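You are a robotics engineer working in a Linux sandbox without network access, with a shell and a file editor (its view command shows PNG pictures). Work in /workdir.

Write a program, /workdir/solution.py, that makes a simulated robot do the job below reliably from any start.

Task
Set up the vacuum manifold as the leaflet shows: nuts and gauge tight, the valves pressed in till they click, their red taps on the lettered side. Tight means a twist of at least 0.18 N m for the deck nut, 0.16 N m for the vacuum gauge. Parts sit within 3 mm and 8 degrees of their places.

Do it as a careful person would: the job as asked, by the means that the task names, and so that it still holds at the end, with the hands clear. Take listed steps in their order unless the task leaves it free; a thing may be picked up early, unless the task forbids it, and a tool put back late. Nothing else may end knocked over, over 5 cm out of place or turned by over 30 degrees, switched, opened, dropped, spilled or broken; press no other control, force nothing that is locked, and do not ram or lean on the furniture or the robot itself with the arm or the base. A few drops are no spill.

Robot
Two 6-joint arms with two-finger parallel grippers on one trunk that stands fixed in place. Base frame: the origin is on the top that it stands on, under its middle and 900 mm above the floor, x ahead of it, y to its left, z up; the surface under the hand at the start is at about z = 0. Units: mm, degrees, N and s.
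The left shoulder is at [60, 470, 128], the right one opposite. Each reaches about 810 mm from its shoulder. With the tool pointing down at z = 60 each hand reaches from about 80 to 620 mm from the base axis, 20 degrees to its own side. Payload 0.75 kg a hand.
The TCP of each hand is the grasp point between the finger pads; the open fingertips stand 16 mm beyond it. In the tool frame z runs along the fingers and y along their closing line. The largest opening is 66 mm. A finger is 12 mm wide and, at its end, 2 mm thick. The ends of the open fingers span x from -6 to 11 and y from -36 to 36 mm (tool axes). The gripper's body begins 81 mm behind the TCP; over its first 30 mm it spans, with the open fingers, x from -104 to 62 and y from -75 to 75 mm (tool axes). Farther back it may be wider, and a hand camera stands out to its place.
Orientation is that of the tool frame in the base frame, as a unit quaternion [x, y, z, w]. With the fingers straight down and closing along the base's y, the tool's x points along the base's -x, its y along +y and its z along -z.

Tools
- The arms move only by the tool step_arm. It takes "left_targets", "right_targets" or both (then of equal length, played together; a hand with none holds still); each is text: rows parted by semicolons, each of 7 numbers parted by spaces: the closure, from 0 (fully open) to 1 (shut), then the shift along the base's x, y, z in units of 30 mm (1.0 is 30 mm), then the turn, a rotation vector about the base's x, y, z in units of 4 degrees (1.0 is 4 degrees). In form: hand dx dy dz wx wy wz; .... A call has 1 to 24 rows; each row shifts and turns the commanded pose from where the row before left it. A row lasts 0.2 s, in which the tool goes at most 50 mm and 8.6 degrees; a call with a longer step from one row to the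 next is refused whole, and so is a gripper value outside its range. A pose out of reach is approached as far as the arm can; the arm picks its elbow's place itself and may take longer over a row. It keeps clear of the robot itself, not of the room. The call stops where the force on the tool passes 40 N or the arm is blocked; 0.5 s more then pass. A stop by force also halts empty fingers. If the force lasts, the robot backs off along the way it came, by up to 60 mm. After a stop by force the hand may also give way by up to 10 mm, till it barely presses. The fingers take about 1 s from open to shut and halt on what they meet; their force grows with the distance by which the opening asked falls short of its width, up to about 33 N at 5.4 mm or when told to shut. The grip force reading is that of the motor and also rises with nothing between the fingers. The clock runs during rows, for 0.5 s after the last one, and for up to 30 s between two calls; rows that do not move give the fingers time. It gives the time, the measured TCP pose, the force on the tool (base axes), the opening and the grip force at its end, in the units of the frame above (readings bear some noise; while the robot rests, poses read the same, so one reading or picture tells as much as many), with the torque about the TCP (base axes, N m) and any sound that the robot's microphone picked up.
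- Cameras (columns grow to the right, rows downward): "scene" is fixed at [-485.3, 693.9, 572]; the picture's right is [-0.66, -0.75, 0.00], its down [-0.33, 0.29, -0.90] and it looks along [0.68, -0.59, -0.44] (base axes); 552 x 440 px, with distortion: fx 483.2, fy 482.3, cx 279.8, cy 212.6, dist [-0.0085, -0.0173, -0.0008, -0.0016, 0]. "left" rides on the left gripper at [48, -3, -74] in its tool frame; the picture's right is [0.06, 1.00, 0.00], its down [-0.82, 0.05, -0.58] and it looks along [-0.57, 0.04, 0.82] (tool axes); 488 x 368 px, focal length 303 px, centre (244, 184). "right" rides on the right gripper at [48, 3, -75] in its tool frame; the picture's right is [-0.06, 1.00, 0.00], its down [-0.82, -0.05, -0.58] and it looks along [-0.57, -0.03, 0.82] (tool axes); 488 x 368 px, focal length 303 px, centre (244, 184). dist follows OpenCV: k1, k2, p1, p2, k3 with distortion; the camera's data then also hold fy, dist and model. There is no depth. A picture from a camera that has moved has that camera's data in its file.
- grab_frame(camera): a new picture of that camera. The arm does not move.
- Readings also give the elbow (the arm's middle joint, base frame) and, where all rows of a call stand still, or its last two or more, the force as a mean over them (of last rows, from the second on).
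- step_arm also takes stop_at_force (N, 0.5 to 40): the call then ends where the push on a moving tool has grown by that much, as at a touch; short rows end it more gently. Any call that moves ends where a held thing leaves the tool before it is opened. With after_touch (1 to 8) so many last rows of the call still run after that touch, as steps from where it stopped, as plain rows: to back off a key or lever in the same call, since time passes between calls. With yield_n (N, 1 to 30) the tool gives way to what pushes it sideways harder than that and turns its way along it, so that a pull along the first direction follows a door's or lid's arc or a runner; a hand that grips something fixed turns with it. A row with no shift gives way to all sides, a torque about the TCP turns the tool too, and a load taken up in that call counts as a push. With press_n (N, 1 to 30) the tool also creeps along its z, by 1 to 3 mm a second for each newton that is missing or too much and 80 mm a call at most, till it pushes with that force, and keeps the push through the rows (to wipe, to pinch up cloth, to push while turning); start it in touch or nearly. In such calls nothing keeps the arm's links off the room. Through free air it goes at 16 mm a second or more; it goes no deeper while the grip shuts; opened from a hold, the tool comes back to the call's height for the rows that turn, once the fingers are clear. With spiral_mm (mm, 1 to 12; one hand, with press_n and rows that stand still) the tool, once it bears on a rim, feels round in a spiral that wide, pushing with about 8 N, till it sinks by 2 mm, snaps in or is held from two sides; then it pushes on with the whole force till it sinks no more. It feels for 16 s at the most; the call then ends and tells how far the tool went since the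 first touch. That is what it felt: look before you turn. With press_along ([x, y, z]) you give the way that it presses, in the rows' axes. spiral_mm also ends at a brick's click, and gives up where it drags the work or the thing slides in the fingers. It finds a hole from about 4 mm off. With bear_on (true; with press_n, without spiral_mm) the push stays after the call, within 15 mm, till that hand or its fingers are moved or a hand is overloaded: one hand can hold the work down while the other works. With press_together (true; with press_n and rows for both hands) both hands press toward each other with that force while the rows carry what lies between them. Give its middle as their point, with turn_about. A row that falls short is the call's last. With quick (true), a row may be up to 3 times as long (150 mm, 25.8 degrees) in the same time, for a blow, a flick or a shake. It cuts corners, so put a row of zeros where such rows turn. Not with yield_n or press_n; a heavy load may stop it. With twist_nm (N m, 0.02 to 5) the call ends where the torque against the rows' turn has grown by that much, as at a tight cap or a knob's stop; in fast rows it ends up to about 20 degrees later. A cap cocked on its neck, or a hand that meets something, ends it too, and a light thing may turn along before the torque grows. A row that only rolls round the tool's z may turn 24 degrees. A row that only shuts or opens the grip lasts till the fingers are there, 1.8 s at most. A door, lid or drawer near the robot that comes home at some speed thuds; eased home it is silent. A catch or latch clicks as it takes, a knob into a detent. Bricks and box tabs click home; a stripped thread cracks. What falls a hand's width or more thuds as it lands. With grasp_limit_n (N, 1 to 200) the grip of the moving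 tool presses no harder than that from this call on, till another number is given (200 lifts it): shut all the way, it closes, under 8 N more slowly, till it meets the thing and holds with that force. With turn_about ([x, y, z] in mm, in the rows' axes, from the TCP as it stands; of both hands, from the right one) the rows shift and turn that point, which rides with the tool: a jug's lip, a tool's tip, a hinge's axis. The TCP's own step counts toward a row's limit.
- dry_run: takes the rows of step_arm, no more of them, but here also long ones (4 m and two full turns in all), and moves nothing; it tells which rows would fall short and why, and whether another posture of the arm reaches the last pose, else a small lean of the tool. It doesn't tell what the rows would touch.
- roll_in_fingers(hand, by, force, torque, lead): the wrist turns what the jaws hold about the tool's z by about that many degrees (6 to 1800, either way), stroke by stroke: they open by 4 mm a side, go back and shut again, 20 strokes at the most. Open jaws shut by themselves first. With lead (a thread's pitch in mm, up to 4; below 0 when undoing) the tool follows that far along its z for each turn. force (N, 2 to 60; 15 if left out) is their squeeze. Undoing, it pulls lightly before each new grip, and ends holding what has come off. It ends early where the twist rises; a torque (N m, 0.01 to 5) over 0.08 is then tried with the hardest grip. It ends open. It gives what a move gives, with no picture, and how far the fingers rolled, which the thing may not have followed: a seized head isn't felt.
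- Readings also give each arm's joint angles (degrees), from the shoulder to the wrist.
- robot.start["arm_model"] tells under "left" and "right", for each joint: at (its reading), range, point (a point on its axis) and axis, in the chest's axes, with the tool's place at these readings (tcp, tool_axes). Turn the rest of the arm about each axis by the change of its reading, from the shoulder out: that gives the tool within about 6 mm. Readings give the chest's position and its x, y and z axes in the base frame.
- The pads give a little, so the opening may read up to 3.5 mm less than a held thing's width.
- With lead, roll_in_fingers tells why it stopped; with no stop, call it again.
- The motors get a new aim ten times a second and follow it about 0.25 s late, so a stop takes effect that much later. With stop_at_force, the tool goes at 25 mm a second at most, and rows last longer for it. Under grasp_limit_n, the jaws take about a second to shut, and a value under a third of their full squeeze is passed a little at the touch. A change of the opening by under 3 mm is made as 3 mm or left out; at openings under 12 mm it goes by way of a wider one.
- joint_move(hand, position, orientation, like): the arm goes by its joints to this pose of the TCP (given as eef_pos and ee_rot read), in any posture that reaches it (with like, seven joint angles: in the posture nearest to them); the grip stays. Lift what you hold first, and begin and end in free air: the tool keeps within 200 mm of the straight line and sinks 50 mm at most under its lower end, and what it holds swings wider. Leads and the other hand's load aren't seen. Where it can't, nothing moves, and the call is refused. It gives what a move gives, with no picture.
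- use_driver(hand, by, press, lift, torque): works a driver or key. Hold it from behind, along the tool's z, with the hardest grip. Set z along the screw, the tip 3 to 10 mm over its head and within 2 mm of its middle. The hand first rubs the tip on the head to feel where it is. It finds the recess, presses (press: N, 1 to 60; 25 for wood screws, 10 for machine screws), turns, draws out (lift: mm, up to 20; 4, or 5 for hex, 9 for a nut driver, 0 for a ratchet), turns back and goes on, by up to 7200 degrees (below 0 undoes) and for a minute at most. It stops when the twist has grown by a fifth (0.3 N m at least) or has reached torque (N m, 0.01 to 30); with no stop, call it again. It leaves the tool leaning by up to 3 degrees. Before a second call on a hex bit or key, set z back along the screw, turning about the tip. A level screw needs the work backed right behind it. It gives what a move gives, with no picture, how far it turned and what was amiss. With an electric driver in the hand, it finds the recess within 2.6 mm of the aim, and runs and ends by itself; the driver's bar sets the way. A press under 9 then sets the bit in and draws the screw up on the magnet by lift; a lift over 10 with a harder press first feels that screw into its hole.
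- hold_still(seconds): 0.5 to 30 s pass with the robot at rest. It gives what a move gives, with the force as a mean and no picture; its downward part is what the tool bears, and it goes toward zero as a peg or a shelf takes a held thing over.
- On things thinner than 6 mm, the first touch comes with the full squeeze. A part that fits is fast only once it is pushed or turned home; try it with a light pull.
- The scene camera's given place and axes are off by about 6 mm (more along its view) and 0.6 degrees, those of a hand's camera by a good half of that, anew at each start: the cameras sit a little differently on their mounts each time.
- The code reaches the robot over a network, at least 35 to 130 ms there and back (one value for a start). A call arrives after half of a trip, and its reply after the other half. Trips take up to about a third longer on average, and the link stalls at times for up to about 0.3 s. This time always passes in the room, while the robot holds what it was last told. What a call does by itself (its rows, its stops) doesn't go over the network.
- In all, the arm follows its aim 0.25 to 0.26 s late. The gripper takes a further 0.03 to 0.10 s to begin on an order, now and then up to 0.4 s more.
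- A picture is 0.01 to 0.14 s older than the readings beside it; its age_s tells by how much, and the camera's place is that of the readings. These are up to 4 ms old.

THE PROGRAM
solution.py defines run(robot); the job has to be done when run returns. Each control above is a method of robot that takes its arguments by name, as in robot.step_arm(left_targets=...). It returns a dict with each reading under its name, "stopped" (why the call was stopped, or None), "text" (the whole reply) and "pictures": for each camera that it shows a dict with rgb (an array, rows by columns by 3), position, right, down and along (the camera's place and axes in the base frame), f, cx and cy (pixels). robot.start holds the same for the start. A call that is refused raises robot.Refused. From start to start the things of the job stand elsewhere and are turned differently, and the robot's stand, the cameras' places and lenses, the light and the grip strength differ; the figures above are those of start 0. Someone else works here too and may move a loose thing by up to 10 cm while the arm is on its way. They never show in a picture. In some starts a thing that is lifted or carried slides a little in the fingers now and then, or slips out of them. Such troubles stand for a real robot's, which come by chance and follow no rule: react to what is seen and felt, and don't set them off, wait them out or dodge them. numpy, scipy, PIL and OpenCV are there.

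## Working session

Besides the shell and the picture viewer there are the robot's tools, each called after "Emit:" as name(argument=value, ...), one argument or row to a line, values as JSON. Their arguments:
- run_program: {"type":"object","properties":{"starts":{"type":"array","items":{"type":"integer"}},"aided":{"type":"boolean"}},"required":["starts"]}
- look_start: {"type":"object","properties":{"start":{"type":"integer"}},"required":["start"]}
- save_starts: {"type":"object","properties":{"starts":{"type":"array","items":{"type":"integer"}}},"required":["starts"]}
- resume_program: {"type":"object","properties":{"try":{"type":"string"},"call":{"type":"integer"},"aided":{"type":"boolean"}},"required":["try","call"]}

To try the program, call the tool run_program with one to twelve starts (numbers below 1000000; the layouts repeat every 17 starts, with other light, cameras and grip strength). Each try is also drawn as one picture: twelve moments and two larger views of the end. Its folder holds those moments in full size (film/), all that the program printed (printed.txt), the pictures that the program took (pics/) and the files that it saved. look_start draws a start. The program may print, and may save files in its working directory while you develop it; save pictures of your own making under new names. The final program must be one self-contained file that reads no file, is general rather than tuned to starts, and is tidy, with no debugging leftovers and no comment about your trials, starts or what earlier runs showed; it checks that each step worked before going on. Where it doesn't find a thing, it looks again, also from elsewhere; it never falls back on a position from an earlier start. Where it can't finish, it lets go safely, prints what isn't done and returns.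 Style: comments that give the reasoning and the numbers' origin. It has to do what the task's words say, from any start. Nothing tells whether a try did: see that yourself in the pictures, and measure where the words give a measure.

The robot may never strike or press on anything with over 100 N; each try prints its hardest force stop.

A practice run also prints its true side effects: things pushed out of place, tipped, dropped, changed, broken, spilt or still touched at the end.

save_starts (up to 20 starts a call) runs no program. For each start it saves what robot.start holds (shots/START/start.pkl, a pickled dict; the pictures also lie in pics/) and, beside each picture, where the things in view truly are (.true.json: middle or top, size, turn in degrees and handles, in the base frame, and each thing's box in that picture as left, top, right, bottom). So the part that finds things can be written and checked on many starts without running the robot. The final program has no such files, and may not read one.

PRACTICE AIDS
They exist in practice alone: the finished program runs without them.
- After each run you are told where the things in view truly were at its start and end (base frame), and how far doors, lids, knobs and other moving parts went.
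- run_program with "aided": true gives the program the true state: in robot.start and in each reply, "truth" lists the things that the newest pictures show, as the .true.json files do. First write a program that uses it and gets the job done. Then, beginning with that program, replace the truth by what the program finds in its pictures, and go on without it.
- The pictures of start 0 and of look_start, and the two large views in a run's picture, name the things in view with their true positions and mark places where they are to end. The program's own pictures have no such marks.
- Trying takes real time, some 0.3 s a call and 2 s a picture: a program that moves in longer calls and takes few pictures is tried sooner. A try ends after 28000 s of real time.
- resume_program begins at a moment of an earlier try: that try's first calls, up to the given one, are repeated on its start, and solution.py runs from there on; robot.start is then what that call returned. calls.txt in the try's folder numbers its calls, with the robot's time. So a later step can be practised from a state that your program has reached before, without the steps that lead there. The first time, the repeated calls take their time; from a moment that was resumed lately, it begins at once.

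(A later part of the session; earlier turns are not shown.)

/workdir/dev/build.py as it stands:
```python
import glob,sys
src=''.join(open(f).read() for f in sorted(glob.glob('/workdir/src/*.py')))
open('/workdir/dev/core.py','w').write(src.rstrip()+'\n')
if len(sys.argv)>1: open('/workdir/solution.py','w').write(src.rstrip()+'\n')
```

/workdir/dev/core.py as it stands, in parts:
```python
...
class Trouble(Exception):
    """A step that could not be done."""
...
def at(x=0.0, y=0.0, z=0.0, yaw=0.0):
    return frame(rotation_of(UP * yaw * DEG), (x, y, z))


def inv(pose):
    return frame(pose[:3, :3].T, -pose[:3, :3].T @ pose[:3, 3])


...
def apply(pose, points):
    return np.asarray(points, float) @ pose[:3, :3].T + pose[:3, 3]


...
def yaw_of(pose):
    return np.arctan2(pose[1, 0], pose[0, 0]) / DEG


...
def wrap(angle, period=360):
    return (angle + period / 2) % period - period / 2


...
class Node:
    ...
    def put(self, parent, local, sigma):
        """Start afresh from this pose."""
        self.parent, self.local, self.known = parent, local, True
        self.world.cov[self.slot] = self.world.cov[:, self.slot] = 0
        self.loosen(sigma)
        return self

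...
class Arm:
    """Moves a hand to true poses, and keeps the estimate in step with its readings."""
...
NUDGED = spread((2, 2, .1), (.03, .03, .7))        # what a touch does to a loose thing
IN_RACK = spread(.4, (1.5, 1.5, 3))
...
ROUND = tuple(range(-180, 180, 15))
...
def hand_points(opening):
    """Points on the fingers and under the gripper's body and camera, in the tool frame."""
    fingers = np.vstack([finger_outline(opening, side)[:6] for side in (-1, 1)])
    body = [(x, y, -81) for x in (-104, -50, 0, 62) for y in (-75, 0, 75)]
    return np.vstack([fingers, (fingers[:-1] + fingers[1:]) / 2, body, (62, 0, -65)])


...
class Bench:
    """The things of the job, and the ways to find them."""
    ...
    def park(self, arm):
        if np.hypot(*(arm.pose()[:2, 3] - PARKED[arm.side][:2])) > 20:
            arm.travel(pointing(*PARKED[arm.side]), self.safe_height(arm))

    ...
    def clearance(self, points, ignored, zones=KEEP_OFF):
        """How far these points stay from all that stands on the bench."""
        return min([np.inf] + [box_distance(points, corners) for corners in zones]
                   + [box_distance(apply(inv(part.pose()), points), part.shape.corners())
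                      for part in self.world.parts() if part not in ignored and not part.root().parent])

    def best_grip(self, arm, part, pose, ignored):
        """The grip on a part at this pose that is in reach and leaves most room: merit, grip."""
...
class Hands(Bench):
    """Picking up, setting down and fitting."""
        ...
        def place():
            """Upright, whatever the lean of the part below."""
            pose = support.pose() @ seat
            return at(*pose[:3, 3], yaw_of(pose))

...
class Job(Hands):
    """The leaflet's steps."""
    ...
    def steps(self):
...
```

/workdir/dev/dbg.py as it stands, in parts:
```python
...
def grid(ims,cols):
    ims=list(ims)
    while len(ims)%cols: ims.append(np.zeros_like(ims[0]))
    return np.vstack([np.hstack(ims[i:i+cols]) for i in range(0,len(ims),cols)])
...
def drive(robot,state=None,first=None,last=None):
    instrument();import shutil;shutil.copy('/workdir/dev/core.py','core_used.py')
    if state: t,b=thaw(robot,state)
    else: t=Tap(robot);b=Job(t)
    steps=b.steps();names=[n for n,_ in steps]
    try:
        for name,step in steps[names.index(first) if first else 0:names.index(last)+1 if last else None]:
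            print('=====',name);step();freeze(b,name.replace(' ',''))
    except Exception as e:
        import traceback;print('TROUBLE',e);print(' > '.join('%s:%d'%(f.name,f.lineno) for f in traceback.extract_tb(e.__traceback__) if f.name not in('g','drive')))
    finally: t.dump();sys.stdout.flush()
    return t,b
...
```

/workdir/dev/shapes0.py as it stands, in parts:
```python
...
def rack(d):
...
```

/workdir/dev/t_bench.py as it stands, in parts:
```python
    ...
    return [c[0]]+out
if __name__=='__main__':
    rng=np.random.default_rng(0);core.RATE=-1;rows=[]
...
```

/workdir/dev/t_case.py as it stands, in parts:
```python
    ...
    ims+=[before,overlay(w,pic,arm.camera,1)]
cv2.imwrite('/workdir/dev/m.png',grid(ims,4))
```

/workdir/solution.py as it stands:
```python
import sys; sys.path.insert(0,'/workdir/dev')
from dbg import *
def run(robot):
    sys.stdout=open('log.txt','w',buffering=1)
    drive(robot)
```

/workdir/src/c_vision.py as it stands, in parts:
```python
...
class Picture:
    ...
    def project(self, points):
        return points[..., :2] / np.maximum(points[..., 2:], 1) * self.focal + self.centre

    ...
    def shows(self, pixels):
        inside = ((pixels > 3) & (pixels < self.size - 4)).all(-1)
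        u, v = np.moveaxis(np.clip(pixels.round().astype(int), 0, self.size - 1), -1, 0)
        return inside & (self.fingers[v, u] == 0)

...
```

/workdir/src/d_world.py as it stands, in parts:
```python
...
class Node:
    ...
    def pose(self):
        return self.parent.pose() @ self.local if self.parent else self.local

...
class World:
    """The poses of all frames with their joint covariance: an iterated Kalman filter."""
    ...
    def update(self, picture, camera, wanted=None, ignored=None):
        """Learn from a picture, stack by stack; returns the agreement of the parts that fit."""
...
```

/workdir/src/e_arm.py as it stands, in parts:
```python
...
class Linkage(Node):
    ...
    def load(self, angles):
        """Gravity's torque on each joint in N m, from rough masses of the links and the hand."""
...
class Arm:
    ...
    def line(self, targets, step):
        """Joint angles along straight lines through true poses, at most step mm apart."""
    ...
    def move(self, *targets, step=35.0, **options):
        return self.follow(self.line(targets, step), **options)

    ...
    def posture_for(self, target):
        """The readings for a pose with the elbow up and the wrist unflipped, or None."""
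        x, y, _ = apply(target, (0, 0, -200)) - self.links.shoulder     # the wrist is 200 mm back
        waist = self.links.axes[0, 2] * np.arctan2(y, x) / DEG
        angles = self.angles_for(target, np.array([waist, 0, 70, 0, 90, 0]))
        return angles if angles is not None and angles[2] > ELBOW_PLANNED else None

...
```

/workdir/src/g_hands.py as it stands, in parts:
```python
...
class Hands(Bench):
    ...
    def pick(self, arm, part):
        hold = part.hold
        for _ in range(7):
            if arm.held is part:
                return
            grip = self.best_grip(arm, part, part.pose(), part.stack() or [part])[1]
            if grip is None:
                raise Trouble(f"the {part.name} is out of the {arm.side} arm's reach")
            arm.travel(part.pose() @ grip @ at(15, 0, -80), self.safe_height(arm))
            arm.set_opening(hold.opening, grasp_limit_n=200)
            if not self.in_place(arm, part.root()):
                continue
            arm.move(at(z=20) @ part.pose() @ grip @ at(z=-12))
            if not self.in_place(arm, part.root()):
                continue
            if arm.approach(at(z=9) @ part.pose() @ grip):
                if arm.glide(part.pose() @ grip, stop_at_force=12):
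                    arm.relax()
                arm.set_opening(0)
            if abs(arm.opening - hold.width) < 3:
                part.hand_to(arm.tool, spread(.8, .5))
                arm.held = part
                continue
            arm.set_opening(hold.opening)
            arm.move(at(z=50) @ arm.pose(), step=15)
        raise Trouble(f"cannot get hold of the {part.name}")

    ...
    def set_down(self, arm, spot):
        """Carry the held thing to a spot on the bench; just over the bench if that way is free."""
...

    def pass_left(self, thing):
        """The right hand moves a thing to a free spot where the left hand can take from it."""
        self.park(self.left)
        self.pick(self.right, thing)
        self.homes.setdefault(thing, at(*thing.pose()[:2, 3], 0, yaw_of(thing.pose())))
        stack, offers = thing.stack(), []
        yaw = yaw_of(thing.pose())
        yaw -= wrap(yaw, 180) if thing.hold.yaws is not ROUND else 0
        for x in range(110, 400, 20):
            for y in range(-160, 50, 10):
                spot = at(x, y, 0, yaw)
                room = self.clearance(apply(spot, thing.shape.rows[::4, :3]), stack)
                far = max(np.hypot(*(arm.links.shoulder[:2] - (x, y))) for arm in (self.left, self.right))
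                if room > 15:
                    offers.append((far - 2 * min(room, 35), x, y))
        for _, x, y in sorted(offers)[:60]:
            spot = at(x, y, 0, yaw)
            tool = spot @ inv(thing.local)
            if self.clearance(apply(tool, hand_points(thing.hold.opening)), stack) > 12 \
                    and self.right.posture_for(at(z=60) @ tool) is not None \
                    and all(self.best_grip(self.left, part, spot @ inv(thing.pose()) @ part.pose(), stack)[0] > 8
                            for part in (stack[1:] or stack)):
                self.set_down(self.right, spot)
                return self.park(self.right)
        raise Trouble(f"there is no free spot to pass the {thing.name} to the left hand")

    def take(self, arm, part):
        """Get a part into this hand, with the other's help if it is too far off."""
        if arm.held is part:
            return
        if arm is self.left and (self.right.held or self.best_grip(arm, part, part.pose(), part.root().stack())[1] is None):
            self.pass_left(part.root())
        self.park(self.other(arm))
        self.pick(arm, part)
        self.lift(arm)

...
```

```bash
cd /workdir && cat > dev/edit.py <<'E'
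def edit(p,*pairs):
    p='/workdir/'+p;s=open(p).read()
    for a,b in pairs:
        assert s.count(a)==1,(p,a,s.count(a))
        s=s.replace(a,b)
    open(p,'w').write(s)
def between(p,a,b,new):
    p='/workdir/'+p;s=open(p).read();i=s.index(a);j=s.index(b,i) if b else len(s)
    open(p,'w').write(s[:i]+new+s[j:])
E
python - <<'E'
import sys;sys.path.insert(0,'dev')
from edit import *
edit('src/g_hands.py',('''        for _ in range(7):
            if arm.held is part:
                return
''','''        if arm.held is part:
            return
        for _ in range(6):
'''),('''                arm.held = part
                continue
''','''                arm.held = part
                return
'''))
between('src/g_hands.py','    def pass_left','    def take','''    def relay_spot(self, thing):
        """A free spot where the right hand can set down what it holds and the left can work."""
        stack, offers = thing.stack(), []
        yaw = yaw_of(thing.pose())
        yaw -= wrap(yaw, 180) if thing.hold.yaws is not ROUND else 0
        for x, y in product(range(110, 400, 20), range(-160, 50, 10)):
            room = self.clearance(apply(at(x, y, 0, yaw), thing.shape.rows[::4, :3]), stack)
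            far = max(np.hypot(*(arm.links.shoulder[:2] - (x, y))) for arm in (self.left, self.right))
            if room > 15:
                offers.append((far - 2 * min(room, 35), x, y))
        for _, x, y in sorted(offers)[:80]:
            spot = at(x, y, 0, yaw)
            tool = spot @ inv(thing.local)
            if self.clearance(apply(tool, hand_points(thing.hold.opening)), stack) > 12 \\
                    and self.right.posture_for(at(z=60) @ tool) is not None \\
                    and all(self.best_grip(self.left, part, spot @ inv(thing.pose()) @ part.pose(), stack)[0] > 8
                            for part in (stack[1:] or stack)):
                return spot
        raise Trouble(f"there is no free spot to pass the {thing.name} to the left hand")

    def pass_left(self, thing):
        """The right hand moves a thing to where the left hand can take it, or take from it."""
        self.park(self.left)
        self.pick(self.right, thing)
        self.homes.setdefault(thing, at(*thing.pose()[:2, 3], 0, yaw_of(thing.pose())))
        self.set_down(self.right, self.relay_spot(thing))

''')
E
python dev/build.py; python - <<'E'
import json,glob
for s in (0,):
    for f in glob.glob(f'/workdir/shots/{s}/pics/*.true.json'):
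        print(f);print([ (t['name'],t.get('centre'),t.get('turn'),t.get('yaw')) for t in json.load(open(f))['things']][:30]); print(json.load(open(f))['things'][0])
E
ls runs | grep 008 | tr '\n' ' '
```

```text
/workdir/shots/0/pics/000_scene.true.json
[('manifold base', [272.0, 159.0, 42.0], None, -104.0), ('waste trough', [259.0, -90.0, 22.0], None, 28.0), ('manifold deck', [290.0, 379.0, 6.0], None, -1.0), ('spin column', [211.0, 528.0, 26.0], None, -97.0), ('column funnel', [152.0, -205.0, 34.0], None, -92.0), ('spin column', [255.0, 522.0, 26.0], None, -97.0), ('column funnel', [197.0, -206.0, 34.0], None, -92.0), ('spin column', [300.0, 517.0, 26.0], None, -97.0), ('column funnel', [242.0, -207.0, 34.0], None, -92.0), ('spin column', [345.0, 512.0, 26.0], None, -97.0), ('column funnel', [287.0, -209.0, 34.0], None, -92.0), ('deck nut', [96.0, -242.0, 8.0], None, -82.0), ('deck nut', [226.0, -322.0, 8.0], None, -101.0), ('vacuum gauge', [342.0, -308.0, 18.0], None, -58.0), ('luer valve', [202.0, 483.0, 29.0], None, -97.0), ('luer valve', [247.0, 478.0, 29.0], None, -97.0)]
{'name': 'manifold base', 'centre': [272.0, 159.0, 42.0], 'size': [330.0, 100.0, 84.0], 'yaw': -104.0, 'tilt': 0, 'foot_top_z': [0.0, 84.0], 'box': [161, 222, 312, 290]}
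/workdir/shots/0/pics/000_right.true.json
[('manifold base', [272.0, 159.0, 42.0], None, -104.0), ('waste trough', [259.0, -90.0, 22.0], None, 28.0), ('manifold deck', [290.0, 379.0, 6.0], None, -1.0), ('spin column', [211.0, 528.0, 26.0], None, -97.0), ('column funnel', [152.0, -205.0, 34.0], None, -92.0), ('spin column', [255.0, 522.0, 26.0], None, -97.0), ('column funnel', [197.0, -206.0, 34.0], None, -92.0), ('spin column', [300.0, 517.0, 26.0], None, -97.0), ('column funnel', [242.0, -207.0, 34.0], None, -92.0), ('spin column', [345.0, 512.0, 26.0], None, -97.0), ('column funnel', [287.0, -209.0, 34.0], None, -92.0), ('deck nut', [96.0, -242.0, 8.0], None, -82.0), ('deck nut', [226.0, -322.0, 8.0], None, -101.0), ('vacuum gauge', [342.0, -308.0, 18.0], None, -58.0), ('luer valve', [202.0, 483.0, 29.0], None, -97.0), ('luer valve', [247.0, 478.0, 29.0], None, -97.0)]
{'name': 'manifold base', 'centre': [272.0, 159.0, 42.0], 'size': [330.0, 100.0, 84.0], 'yaw': -104.0, 'tilt': 0, 'foot_top_z': [0.0, 84.0], 'box': [451, 0, 488, 12]}
/workdir/shots/0/pics/000_left.true.json
[('manifold base', [272.0, 159.0, 42.0], None, -104.0), ('waste trough', [259.0, -90.0, 22.0], None, 28.0), ('manifold deck', [290.0, 379.0, 6.0], None, -1.0), ('spin column', [211.0, 528.0, 26.0], None, -97.0), ('column funnel', [152.0, -205.0, 34.0], None, -92.0), ('spin column', [255.0, 522.0, 26.0], None, -97.0), ('column funnel', [197.0, -206.0, 34.0], None, -92.0), ('spin column', [300.0, 517.0, 26.0], None, -97.0), ('column funnel', [242.0, -207.0, 34.0], None, -92.0), ('spin column', [345.0, 512.0, 26.0], None, -97.0), ('column funnel', [287.0, -209.0, 34.0], None, -92.0), ('deck nut', [96.0, -242.0, 8.0], None, -82.0), ('deck nut', [226.0, -322.0, 8.0], None, -101.0), ('vacuum gauge', [342.0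, -308.0, 18.0], None, -58.0), ('luer valve', [202.0, 483.0, 29.0], None, -97.0), ('luer valve', [247.0, 478.0, 29.0], None, -97.0)]
{'name': 'manifold base', 'centre': [272.0, 159.0, 42.0], 'size': [330.0, 100.0, 84.0], 'yaw': -104.0, 'tilt': 0, 'foot_top_z': [0.0, 84.0], 'box': [118, 0, 488, 110]}
008_start0 008_start1 008_start10 008_start11 008_start2 008_start3 008_start4 008_start5 008_start6 008_start7 008_start8 008_start9 
```

```bash
cd /workdir && cat > dev/t_plan.py <<'E'
# kinematic rehearsal on the true layouts: reach and clearance of every planned path
import sys,json,glob; sys.path.insert(0,'/workdir/dev')
from dbg import *
class Fake:
    Refused=RuntimeError
    def __init__(s,k): s.start=pickle.load(open(f'/workdir/shots/{k}/start.pkl','rb'))
def build(k,rng=None):
    b=Job(Fake(k));tr=json.load(open(glob.glob(f'/workdir/shots/{k}/pics/*scene*.true.json')[0]))['things']
    def get(n): return [t for t in tr if t['name']==n]
    def P(t): return at(*t['centre'][:2],0,t['yaw'])
    for th,n in((b.base,'manifold base'),(b.deck,'manifold deck'),(b.trough,'waste trough'),(b.gauge,'vacuum gauge')): th.put(None,P(get(n)[0]),NUDGED)
    N=get('deck nut')
    for i in (0,1): b.nuts[i].put(None,P(N[i]) if i<len(N) else at(130,-330),NUDGED)
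    F=get('column funnel');b.funnel_rack.put(None,at(*np.mean([f['centre'][:2] for f in F],0),0,F[0]['yaw']+90),NUDGED)
    C=get('spin column');b.rack.put(None,at(*np.mean([f['centre'][:2] for f in C],0),0,C[0]['yaw']+90)@at(0,-22.5),NUDGED)
    for r,d in b.racked.items():
        for p,l in d.items(): p.put(r,l,IN_RACK)
    return b
def mock(b,rep):
    def play(arm,commands,**o):
        for c in commands[:-1] if len(commands)>2 else commands:
            arm.links.angles=c;rep['elbow']=min(rep.get('elbow',999),c[2])
            if rep.get('travel'):
                pts=apply(arm.pose(),hand_points(arm.opening))
                if arm.held:
                    for p in arm.held.stack(): pts=np.vstack([pts,apply(p.pose(),p.shape.rows[::6,:3])])
                    low=arm.held.pose()[2,3]
                d=b.clearance(pts,[])
                if d<rep.get('clear',(99,))[0]: rep['clear']=(round(d),arm.side,arm.pose()[:3,3].round().tolist())
        arm.links.angles=commands[-1];return True
    Arm.play=play;Arm.follow=lambda arm,path,**o:play(arm,list(path)+[path[-1]]*2)
    Arm.relax=lambda a:None;Arm.press=lambda a,f:setattr(a,'heard','snap')
    def so(arm,o,**k): arm.opening=o if o else rep['w']
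    Arm.set_opening=so
    if not hasattr(Arm,'_travel'): Arm._travel=Arm.travel;Hands._pick=Hands.pick;Hands._rs=Hands.relay_spot
    def travel(arm,*a): rep['travel']=1;Arm._travel(arm,*a);rep['travel']=0
    Arm.travel=travel
    def pick(s,arm,p):
        rep['w']=p.hold.width;m=s.best_grip(arm,p,p.pose(),p.stack())[0];rep['merit']=min(rep.get('merit',99),round(m) if m>-99 else -99);Hands._pick(s,arm,p)
    Hands.pick=pick
    def rs(s,t): x=Hands._rs(s,t);rep['relay']=x[:2,3].tolist();return x
    Hands.relay_spot=rs
    Bench.in_place=lambda s,a,t:True;Hands.check_hold=lambda s,a:None;World.update=lambda *a:{b.base:0}
    def lower(s,arm,place,f): arm.move(place@inv(arm.held.local));return 0
    Hands.lower=lower
    def seated(s,arm,p,seat): p.put(p.parent,seat,NUDGED);return True
    Hands.seated=seated
    def screw(s,arm,p,seat,tips): arm.opening=p.hold.opening;arm.move(at(z=45)@arm.pose())
    Hands.screw=screw
if __name__=='__main__':
  for k in sys.argv[1:]:
    b=build(int(k));rep={};mock(b,rep);b.park(b.right);out=[]
    for name,step in b.steps()[1:]:
        rep.clear()
        try: step()
        except Trouble as e: out.append(f'{name} !!! {e}');break
        s=''
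        if rep.get('clear',(99,))[0]<10: s+=f" clear{rep['clear']}"
        if rep.get('merit',99)<6: s+=f" merit{rep['merit']}"
        if rep.get('elbow',99)<38: s+=f" elbow{rep['elbow']:.0f}"
        if 'relay' in rep and 'nut' not in name: s+=f" relay{rep['relay']}"
        if s: out.append(name+s)
    print(k,' | '.join(out),flush=True)
E
export OMP_NUM_THREADS=1 OPENBLAS_NUM_THREADS=1; time (python dev/t_plan.py 0 1 2 3 4 5 6 7 8 >/tmp/a 2>&1 & python dev/t_plan.py 9 10 11 12 13 14 15 16 > /tmp/b 2>&1; wait); cat /tmp/a /tmp/b
```

```text
0 deck clear(0, 'left', [288.0, 379.0, 134.0]) merit-1 | valve 1 clear(-39, 'left', [193.0, 485.0, 129.0]) merit-33 | valve 2 clear(6, 'left', [237.0, 479.0, 129.0]) | column 1 clear(-28, 'left', [199.0, 523.0, 124.0]) merit-14 | column 2 clear(8, 'left', [243.0, 521.0, 124.0]) | funnel 1 clear(-18, 'left', [121.0, -26.0, 184.0]) merit1 relay[190.0, -70.0] | funnel 2 clear(8, 'left', [152.0, -39.0, 225.0]) merit5 | funnel 3 merit5
1 waste trough clear(-1, 'left', [149.0, 39.0, 165.0]) relay[170.0, -90.0] | gauge clear(-31, 'right', [424.0, -274.0, 156.0]) merit-13 | valve 4 clear(-30, 'left', [405.0, 471.0, 174.0]) merit-30 | column 1 clear(7, 'left', [255.0, 510.0, 124.0]) | column 2 clear(7, 'left', [355.0, 326.0, 190.0]) | column 3 clear(4, 'left', [368.0, 427.0, 195.0]) | column 4 clear(-21, 'left', [396.0, 409.0, 179.0]) merit0 | funnel 1 clear(-31, 'left', [110.0, -40.0, 184.0]) merit2 relay[170.0, -90.0] | funnel 2 clear(-1, 'left', [114.0, -55.0, 224.0]) merit5 | funnel 3 merit5
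2 waste trough merit2 | deck clear(9, 'left', [297.0, 365.0, 134.0]) | nut 1 clear(-1, 'right', [159.0, -313.0, 134.0]) | nut 2 clear(-4, 'right', [133.0, 13.0, 141.0]) | valve 1 clear(-17, 'left', [213.0, 492.0, 129.0]) merit-19 | valve 4 clear(3, 'left', [360.0, 461.0, 174.0]) merit2 | column 1 clear(-6, 'left', [223.0, 530.0, 124.0]) | column 4 clear(-12, 'left', [367.0, 387.0, 180.0]) | funnel 1 clear(-31, 'left', [110.0, -40.0, 184.0]) merit2 relay[170.0, -90.0] | funnel 2 clear(-1, 'left', [114.0, -55.0, 224.0]) merit5 | funnel 3 merit5
3 waste trough clear(-15, 'left', [372.0, 224.0, 195.0]) relay[370.0, 0.0] | deck clear(-29, 'left', [264.0, 371.0, 137.0]) | nut 1 clear(-15, 'right', [368.0, -200.0, 213.0]) | nut 2 clear(-8, 'right', [361.0, -138.0, 194.0]) | gauge clear(-48, 'right', [441.0, -217.0, 166.0]) merit-34 | valve 1 clear(-18, 'left', [214.0, 476.0, 129.0]) merit-7 | valve 4 clear(9, 'left', [363.0, 382.0, 174.0]) | column 1 clear(-17, 'left', [212.0, 518.0, 124.0]) merit-5 | column 2 clear(7, 'left', [257.0, 520.0, 124.0]) | column 4 clear(0, 'left', [373.0, 442.0, 195.0]) | funnel 1 clear(-22, 'left', [66.0, -82.0, 208.0]) merit1 relay[130.0, -120.0] | funnel 2 clear(-25, 'left', [89.0, -64.0, 224.0]) merit5 | funnel 3 clear(-13, 'left', [106.0, -77.0, 224.0]) merit5 | funnel 4 merit1
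4 waste trough clear(-12, 'left', [136.0, 54.0, 175.0]) | deck clear(4, 'left', [300.0, 367.0, 137.0]) | nut 2 clear(-21, 'right', [144.0, -332.0, 118.0]) merit-9 | valve 1 clear(-4, 'left', [228.0, 483.0, 129.0]) merit5 | valve 4 clear(-8, 'left', [377.0, 470.0, 117.0]) merit-8 | column 1 clear(1, 'left', [232.0, 525.0, 124.0]) | column 4 clear(-1, 'left', [371.0, 415.0, 179.0]) | funnel 1 clear(-8, 'left', [122.0, -36.0, 184.0]) merit3 relay[190.0, -80.0] | funnel 2 clear(9, 'left', [156.0, -41.0, 229.0]) merit5 | funnel 3 merit5 | tidying up clear(-18, 'right', [393.0, -209.0, 224.0])
5 waste trough clear(-11, 'left', [111.0, 93.0, 167.0]) | deck clear(-2, 'left', [294.0, 360.0, 137.0]) | nut 1 clear(0, 'left', [99.0, 24.0, 134.0]) | nut 2 clear(-35, 'right', [124.0, -341.0, 118.0]) merit-22 | gauge clear(-47, 'right', [443.0, -279.0, 155.0]) merit-31 | valve 1 clear(-33, 'left', [198.0, 479.0, 129.0]) merit-28 | column 1 clear(-22, 'left', [205.0, 517.0, 124.0]) merit-13 | column 2 clear(8, 'left', [248.0, 514.0, 124.0]) | funnel 1 clear(-31, 'left', [110.0, -40.0, 184.0]) merit2 relay[170.0, -90.0] | funnel 2 clear(-7, 'left', [148.0, -21.0, 233.0]) merit5 | funnel 3 clear(7, 'left', [139.0, -60.0, 224.0]) merit5
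6 waste trough clear(-29, 'left', [107.0, 72.0, 163.0]) merit3 | deck clear(4, 'left', [252.0, 264.0, 145.0]) | nut 1 clear(4, 'left', [136.0, -9.0, 144.0]) | nut 2 clear(-27, 'left', [384.0, 208.0, 218.0]) | valve 1 clear(-49, 'left', [182.0, 468.0, 129.0]) merit-42 | valve 2 clear(-5, 'left', [227.0, 472.0, 129.0]) merit2 | column 1 clear(-50, 'left', [178.0, 509.0, 124.0]) merit-36 | column 2 clear(-9, 'left', [222.0, 517.0, 124.0]) merit5 | funnel 1 clear(-8, 'left', [122.0, -36.0, 184.0]) merit3 relay[190.0, -80.0] | funnel 2 clear(4, 'left', [159.0, -28.0, 233.0]) merit5 | funnel 3 merit5
7 waste trough clear(-16, 'left', [137.0, 27.0, 170.0]) relay[150.0, -120.0] | deck clear(-18, 'left', [258.0, 325.0, 139.0]) | nut 1 clear(-29, 'left', [381.0, 208.0, 215.0]) | nut 2 clear(-13, 'right', [123.0, 3.0, 146.0]) | gauge clear(-40, 'right', [436.0, -256.0, 150.0]) merit-25 | valve 1 clear(-25, 'left', [207.0, 462.0, 129.0]) merit-11 | column 1 clear(-26, 'left', [206.0, 507.0, 124.0]) merit-11 | column 2 clear(5, 'left', [252.0, 505.0, 124.0]) | funnel 1 clear(-28, 'left', [72.0, -78.0, 184.0]) merit5 relay[150.0, -130.0] | funnel 2 clear(-16, 'left', [90.0, -93.0, 121.0]) merit4 | funnel 3 clear(-1, 'left', [146.0, -85.0, 121.0]) merit4 | funnel 4 merit1
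8 waste trough merit3 | deck clear(0, 'left', [352.0, 308.0, 143.0]) | nut 1 clear(-23, 'right', [378.0, -200.0, 217.0]) merit0 | nut 2 clear(7, 'right', [212.0, -305.0, 118.0]) | gauge clear(4, 'right', [385.0, -282.0, 153.0]) | valve 3 clear(4, 'left', [364.0, 378.0, 176.0]) | valve 4 clear(-23, 'left', [398.0, 483.0, 117.0]) merit-23 | column 1 clear(7, 'left', [249.0, 527.0, 124.0]) | column 3 clear(-5, 'left', [375.0, 439.0, 196.0]) | column 4 clear(-37, 'left', [403.0, 387.0, 179.0]) | funnel 1 clear(-22, 'left', [80.0, -74.0, 209.0]) merit3 relay[150.0, -110.0] | funnel 2 clear(-17, 'left', [95.0, -77.0, 224.0]) merit3 | funnel 3 clear(4, 'left', [127.0, -84.0, 121.0]) merit5
9 waste trough clear(-28, 'left', [120.0, 2.0, 163.0]) relay[150.0, -100.0] | deck clear(-6, 'left', [285.0, 351.0, 137.0]) | nut 1 clear(3, 'right', [131.0, -296.0, 100.0]) | valve 1 clear(-46, 'left', [186.0, 480.0, 129.0]) merit-40 | valve 2 clear(-1, 'left', [231.0, 475.0, 129.0]) merit5 | column 1 clear(-35, 'left', [192.0, 518.0, 124.0]) merit-21 | column 2 clear(5, 'left', [236.0, 516.0, 124.0]) | funnel 1 clear(-22, 'left', [111.0, -50.0, 184.0]) merit2 relay[170.0, -100.0] | funnel 2 clear(-1, 'left', [114.0, -65.0, 224.0]) merit5 | funnel 3 merit5
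10 waste trough clear(-22, 'left', [131.0, -26.0, 165.0]) relay[130.0, -140.0] | deck clear(-43, 'left', [168.0, 341.0, 109.0]) merit-44 | nut 1 clear(-7, 'right', [91.0, -305.0, 100.0]) merit4 | nut 2 clear(-6, 'left', [367.0, 265.0, 225.0]) | gauge clear(-36, 'right', [432.0, -232.0, 158.0]) merit-17 | valve 1 clear(1, 'left', [233.0, 484.0, 129.0]) merit5 | valve 4 clear(-15, 'left', [381.0, 463.0, 117.0]) merit-15 | column 1 clear(7, 'left', [239.0, 525.0, 124.0]) | column 2 clear(1, 'left', [367.0, 314.0, 200.0]) | column 3 clear(2, 'left', [366.0, 422.0, 198.0]) | column 4 clear(-15, 'left', [381.0, 349.0, 180.0]) | funnel 1 clear(-40, 'left', [45.0, -80.0, 183.0]) merit1 relay[110.0, -140.0] | funnel 2 clear(-27, 'left', [82.0, -82.0, 253.0]) merit4 | funnel 3 clear(-7, 'left', [147.0, -58.0, 258.0]) merit4
11 waste trough clear(-5, 'left', [145.0, -52.0, 165.0]) relay[130.0, -140.0] | deck clear(0, 'left', [352.0, 264.0, 146.0]) | nut 1 clear(-27, 'right', [144.0, -37.0, 153.0]) | gauge clear(-56, 'right', [446.0, -231.0, 160.0]) merit-40 | valve 1 clear(8, 'left', [365.0, 298.0, 185.0]) | valve 2 clear(-3, 'left', [376.0, 286.0, 174.0]) | valve 3 clear(-10, 'left', [379.0, 389.0, 177.0]) merit2 | valve 4 clear(-43, 'left', [409.0, 466.0, 117.0]) merit-43 | column 1 clear(-26, 'left', [388.0, 326.0, 201.0]) | column 2 clear(-26, 'left', [395.0, 310.0, 198.0]) | column 3 clear(-41, 'left', [394.0, 299.0, 185.0]) | column 4 clear(-47, 'left', [431.0, 422.0, 179.0]) merit-6 | funnel 1 clear(-40, 'left', [45.0, -80.0, 183.0]) merit1 relay[110.0, -140.0] | funnel 2 clear(-27, 'left', [82.0, -82.0, 253.0]) merit4 | funnel 3 clear(-6, 'left', [95.0, -103.0, 121.0]) merit4
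12 waste trough clear(-11, 'left', [113.0, 44.0, 163.0]) relay[150.0, -130.0] | deck clear(-17, 'left', [277.0, 365.0, 134.0]) | nut 2 clear(-13, 'right', [119.0, -313.0, 100.0]) merit1 | valve 1 clear(-17, 'left', [215.0, 459.0, 129.0]) merit-7 | valve 4 clear(6, 'left', [365.0, 469.0, 117.0]) | column 1 clear(-20, 'left', [212.0, 504.0, 124.0]) merit-5 | column 4 clear(3, 'left', [364.0, 434.0, 195.0]) | funnel 1 clear(-40, 'left', [45.0, -80.0, 183.0]) merit1 relay[110.0, -140.0] | funnel 2 clear(-30, 'left', [75.0, -73.0, 226.0]) merit4 | funnel 3 clear(-6, 'left', [95.0, -103.0, 121.0]) merit4
13 waste trough clear(-23, 'left', [126.0, 52.0, 165.0]) relay[170.0, -90.0] | nut 1 clear(-32, 'right', [128.0, -338.0, 100.0]) merit-19 | nut 2 clear(1, 'right', [133.0, 25.0, 141.0]) | gauge clear(-29, 'right', [421.0, -266.0, 156.0]) merit-12 | valve 1 clear(-29, 'left', [203.0, 488.0, 129.0]) merit-18 | column 1 clear(-18, 'left', [207.0, 526.0, 124.0]) merit-9 | funnel 1 clear(-31, 'left', [110.0, -40.0, 184.0]) merit2 relay[170.0, -90.0] | funnel 2 clear(-1, 'left', [114.0, -55.0, 224.0]) merit5 | funnel 3 clear(7, 'left', [139.0, -60.0, 224.0]) merit5
14 waste trough clear(3, 'left', [157.0, -21.0, 173.0]) relay[150.0, -130.0] | deck clear(-14, 'left', [258.0, 320.0, 137.0]) | nut 1 clear(-1, 'right', [174.0, -316.0, 134.0]) | gauge clear(2, 'right', [388.0, -325.0, 155.0]) | valve 3 clear(-8, 'left', [382.0, 362.0, 176.0]) merit-4 | valve 4 clear(-49, 'left', [419.0, 482.0, 174.0]) merit-49 | column 1 clear(7, 'left', [368.0, 317.0, 198.0]) | column 2 clear(-5, 'left', [380.0, 309.0, 195.0]) | column 3 clear(-35, 'left', [388.0, 331.0, 184.0]) | column 4 clear(-47, 'left', [432.0, 452.0, 179.0]) merit-8 | funnel 1 clear(-40, 'left', [45.0, -80.0, 183.0]) merit1 relay[110.0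, -140.0] | funnel 2 clear(-27, 'left', [82.0, -82.0, 253.0]) merit4 | funnel 3 clear(-6, 'left', [95.0, -103.0, 121.0]) merit4 | funnel 4 clear(9, 'left', [151.0, -95.0, 121.0])
15 waste trough clear(-30, 'left', [111.0, 38.0, 163.0]) merit3 | deck clear(3, 'left', [354.0, 372.0, 134.0]) | nut 2 clear(-35, 'right', [124.0, -341.0, 118.0]) merit-22 | valve 1 clear(-9, 'left', [222.0, 470.0, 129.0]) merit0 | valve 4 clear(-1, 'left', [372.0, 459.0, 174.0]) merit-1 | column 1 clear(-6, 'left', [226.0, 515.0, 124.0]) merit3 | column 4 clear(7, 'left', [366.0, 394.0, 179.0]) | funnel 1 clear(-22, 'left', [80.0, -74.0, 209.0]) merit3 relay[150.0, -110.0] | funnel 2 clear(-14, 'left', [146.0, -28.0, 233.0]) merit3 | funnel 3 clear(-2, 'left', [159.0, -40.0, 240.0]) merit5
16 waste trough clear(-6, 'left', [145.0, 46.0, 179.0]) merit3 | nut 1 clear(-24, 'right', [378.0, -200.0, 217.0]) | nut 2 clear(-22, 'right', [378.0, -200.0, 218.0]) | valve 2 clear(7, 'left', [364.0, 389.0, 176.0]) | valve 3 clear(-28, 'left', [400.0, 475.0, 117.0]) merit-28 | valve 4 clear(-73, 'left', [445.0, 472.0, 117.0]) merit-73 | column 2 clear(-5, 'left', [376.0, 422.0, 196.0]) | column 3 clear(-31, 'left', [415.0, 430.0, 179.0]) merit5 | column 4 clear(-62, 'left', [449.0, 440.0, 180.0]) merit-32 | funnel 1 clear(-14, 'left', [122.0, -72.0, 215.0]) merit3 relay[170.0, -110.0] | funnel 2 clear(-11, 'left', [149.0, -43.0, 228.0]) merit5 | funnel 3 merit5 | funnel 4 merit3
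real	2m54.387s
user	5m37.636s
sys	0m0.309s
```

```bash
cd /workdir && cat > dev/ortho.py <<'E'
import sys,glob; sys.path.insert(0,'/workdir/dev')
from t_bench import *
ims=[]
for k in sys.argv[1:]:
    xs=np.arange(750,-120,-2.);ys=np.arange(750,-700,-2.);G=np.stack(np.meshgrid(xs,ys,[0.],indexing='ij'),-1)[:,:,0]
    best=np.zeros(G.shape[:2]);out=np.zeros(G.shape,np.uint8)
    for f in sorted(glob.glob(f'/workdir/cases/035_start{k}/*.pkl'),key=lambda f:int(f.split('/')[-1][:-4]))[:45]:
        b,arm,pic,wanted,ign=load(f)
        if arm.held: continue
        b.world.update(pic,arm.camera,wanted);C=arm.camera.pose();P=apply(inv(C),G);uv=pic.project(P)
        ok=pic.shows(uv)&(P[...,2]>20);w=ok*(C[2,3]/np.linalg.norm(P,axis=-1))*(C[2,3]/300)**.5
        im=cv2.remap(np.clip(pic.rgb*1.2,0,255).astype(np.uint8)[:,:,::-1].copy(),uv.astype(np.float32),None,cv2.INTER_LINEAR)
        m=w>best;out[m]=im[m];best[m]=w[m]
    for x in range(-100,750,100): cv2.line(out,(0,(750-x)//2),(725,(750-x)//2),(0,255,255),1);cv2.putText(out,str(x),(0,(750-x)//2-2),0,.4,(0,255,255))
    for y in range(-600,750,100): cv2.line(out,((750-y)//2,0),((750-y)//2,435),(0,255,255),1);cv2.putText(out,str(y),((750-y)//2+2,10),0,.4,(0,255,255))
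    ims.append(out)
cv2.imwrite('/workdir/dev/m.png',grid(ims,2))
E
python dev/ortho.py 2 3 4 6; python - <<'E'
import cv2,glob,numpy as np
ims=[cv2.imread(glob.glob(f'/workdir/shots/{k}/pics/*scene.png')[0])[40:,:] for k in (8,10,11,14,16,12)]
cv2.imwrite('/workdir/dev/m2.png',np.vstack([np.hstack(ims[:3]),np.hstack(ims[3:])]))
E
```

```text
(no output)
```

View /workdir/dev/m.png

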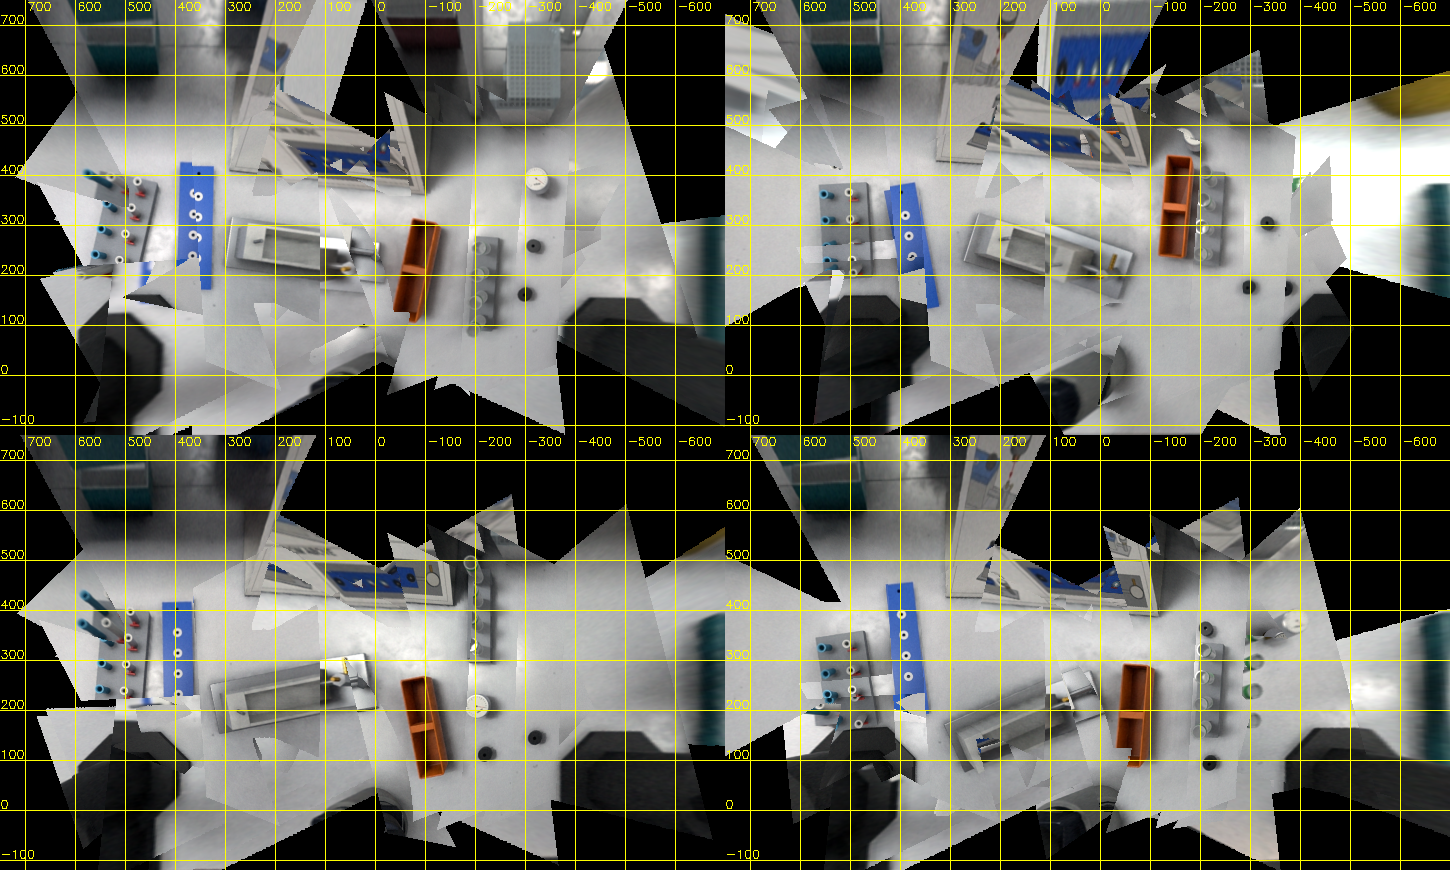

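View /workdir/dev/m2.png

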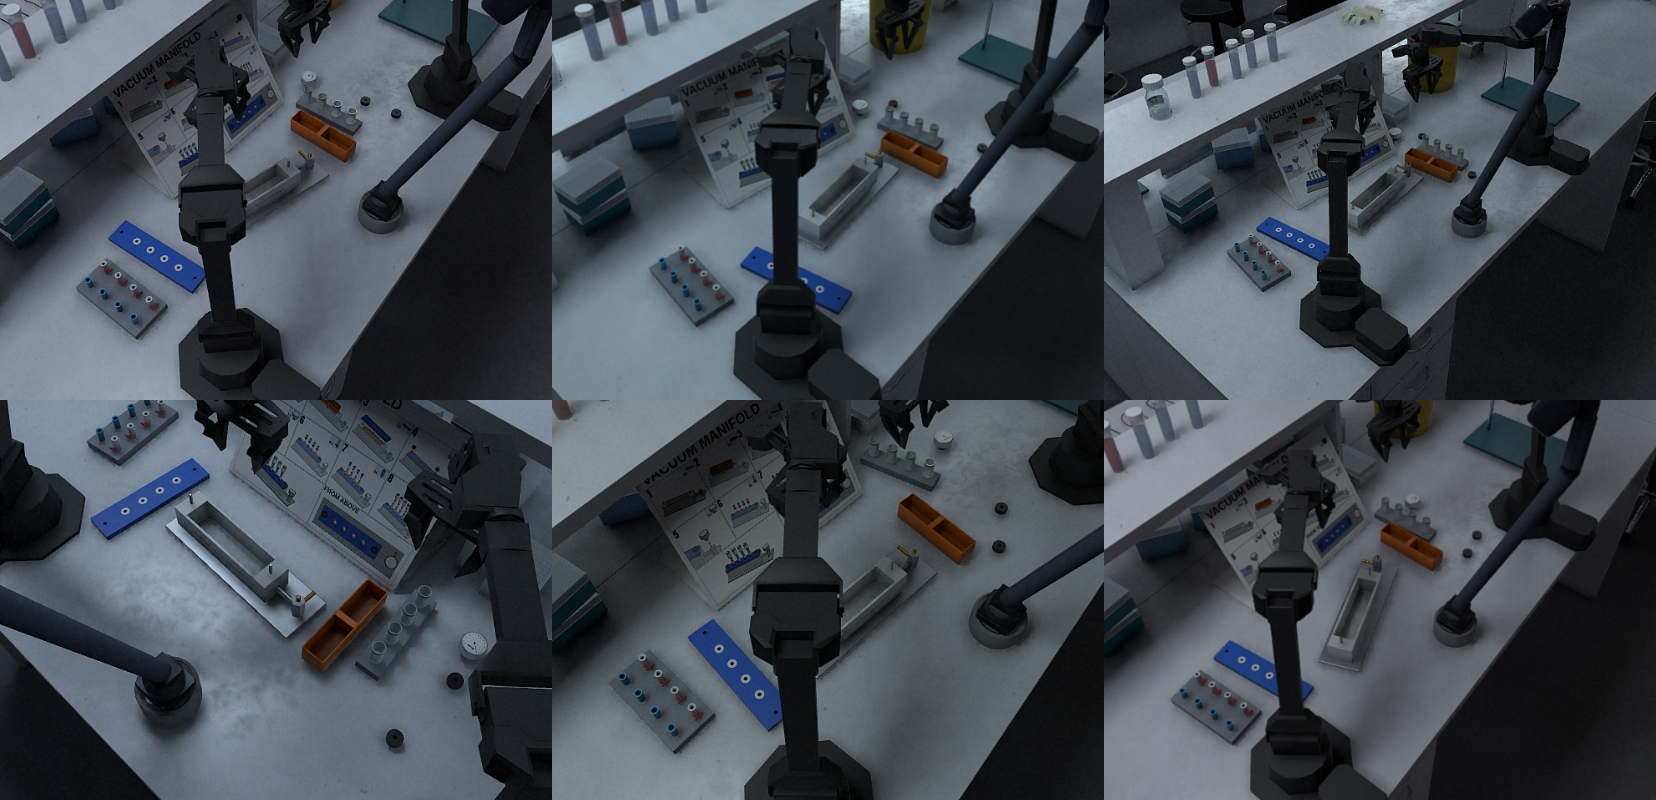

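```bash
cd /workdir && cat > dev/scene.py <<'E'
import sys,glob,json,cv2,numpy as np,pickle
def cam(k):
    d=pickle.load(open(f'/workdir/shots/{k}/start.pkl','rb'))['pictures']['scene'];return d
def proj(d,P):
    R=np.array([d['right'],d['down'],d['along']]);Q=(np.asarray(P,float)-d['position'])@R.T
    return cv2.projectPoints(Q.reshape(-1,3),np.zeros(3),np.zeros(3),np.array([[d['f'],0,d['cx']],[0,d.get('fy',d['f']),d['cy']],[0,0,1.]]),np.array(d.get('dist',[0]*5),float))[0].reshape(-1,2)
def ray(d,uv):
    n=cv2.undistortPoints(np.array([[uv]],float),np.array([[d['f'],0,d['cx']],[0,d.get('fy',d['f']),d['cy']],[0,0,1.]]),np.array(d.get('dist',[0]*5),float))[0,0]
    return np.array([d['right'],d['down'],d['along']]).T@np.r_[n,1]
def hit(d,uv,axis=2,val=0):
    r=ray(d,uv);p=np.array(d['position']);return p+r*(val-p[axis])/r[axis]
if __name__=='__main__':
    ims=[]
    for k in sys.argv[1:]:
        d=cam(k);im=cv2.resize((255*(d['rgb'][:,:,::-1]/255.)**.6).astype(np.uint8),None,fx=1.75,fy=1.75,interpolation=cv2.INTER_CUBIC);print(k,d['position'],d['rgb'].shape)
        ims.append(im)
    cv2.imwrite('/workdir/dev/m.png',np.hstack(ims))
E
python dev/scene.py 11 14; python - <<'E'
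import sys;sys.path.insert(0,'/workdir/dev')
from scene import *
print([(k,np.round(cam(k)['position']).tolist()) for k in range(17)])
E
```

```text
11 [-658.8 1137.2 1213.5] (440, 552, 3)
14 [-147.9 -364.   926.7] (440, 552, 3)
[(0, [-485.0, 694.0, 572.0]), (1, [-572.0, 1122.0, 1358.0]), (2, [-231.0, 788.0, 1265.0]), (3, [-275.0, -566.0, 650.0]), (4, [-269.0, -321.0, 907.0]), (5, [-1054.0, 1383.0, 1444.0]), (6, [-46.0, 349.0, 1077.0]), (7, [-310.0, -339.0, 862.0]), (8, [-278.0, 772.0, 1170.0]), (9, [-330.0, -309.0, 879.0]), (10, [-400.0, 893.0, 1020.0]), (11, [-659.0, 1137.0, 1214.0]), (12, [-381.0, 772.0, 1172.0]), (13, [-188.0, 336.0, 1410.0]), (14, [-148.0, -364.0, 927.0]), (15, [-939.0, 1521.0, 1410.0]), (16, [-104.0, 596.0, 977.0])]
```

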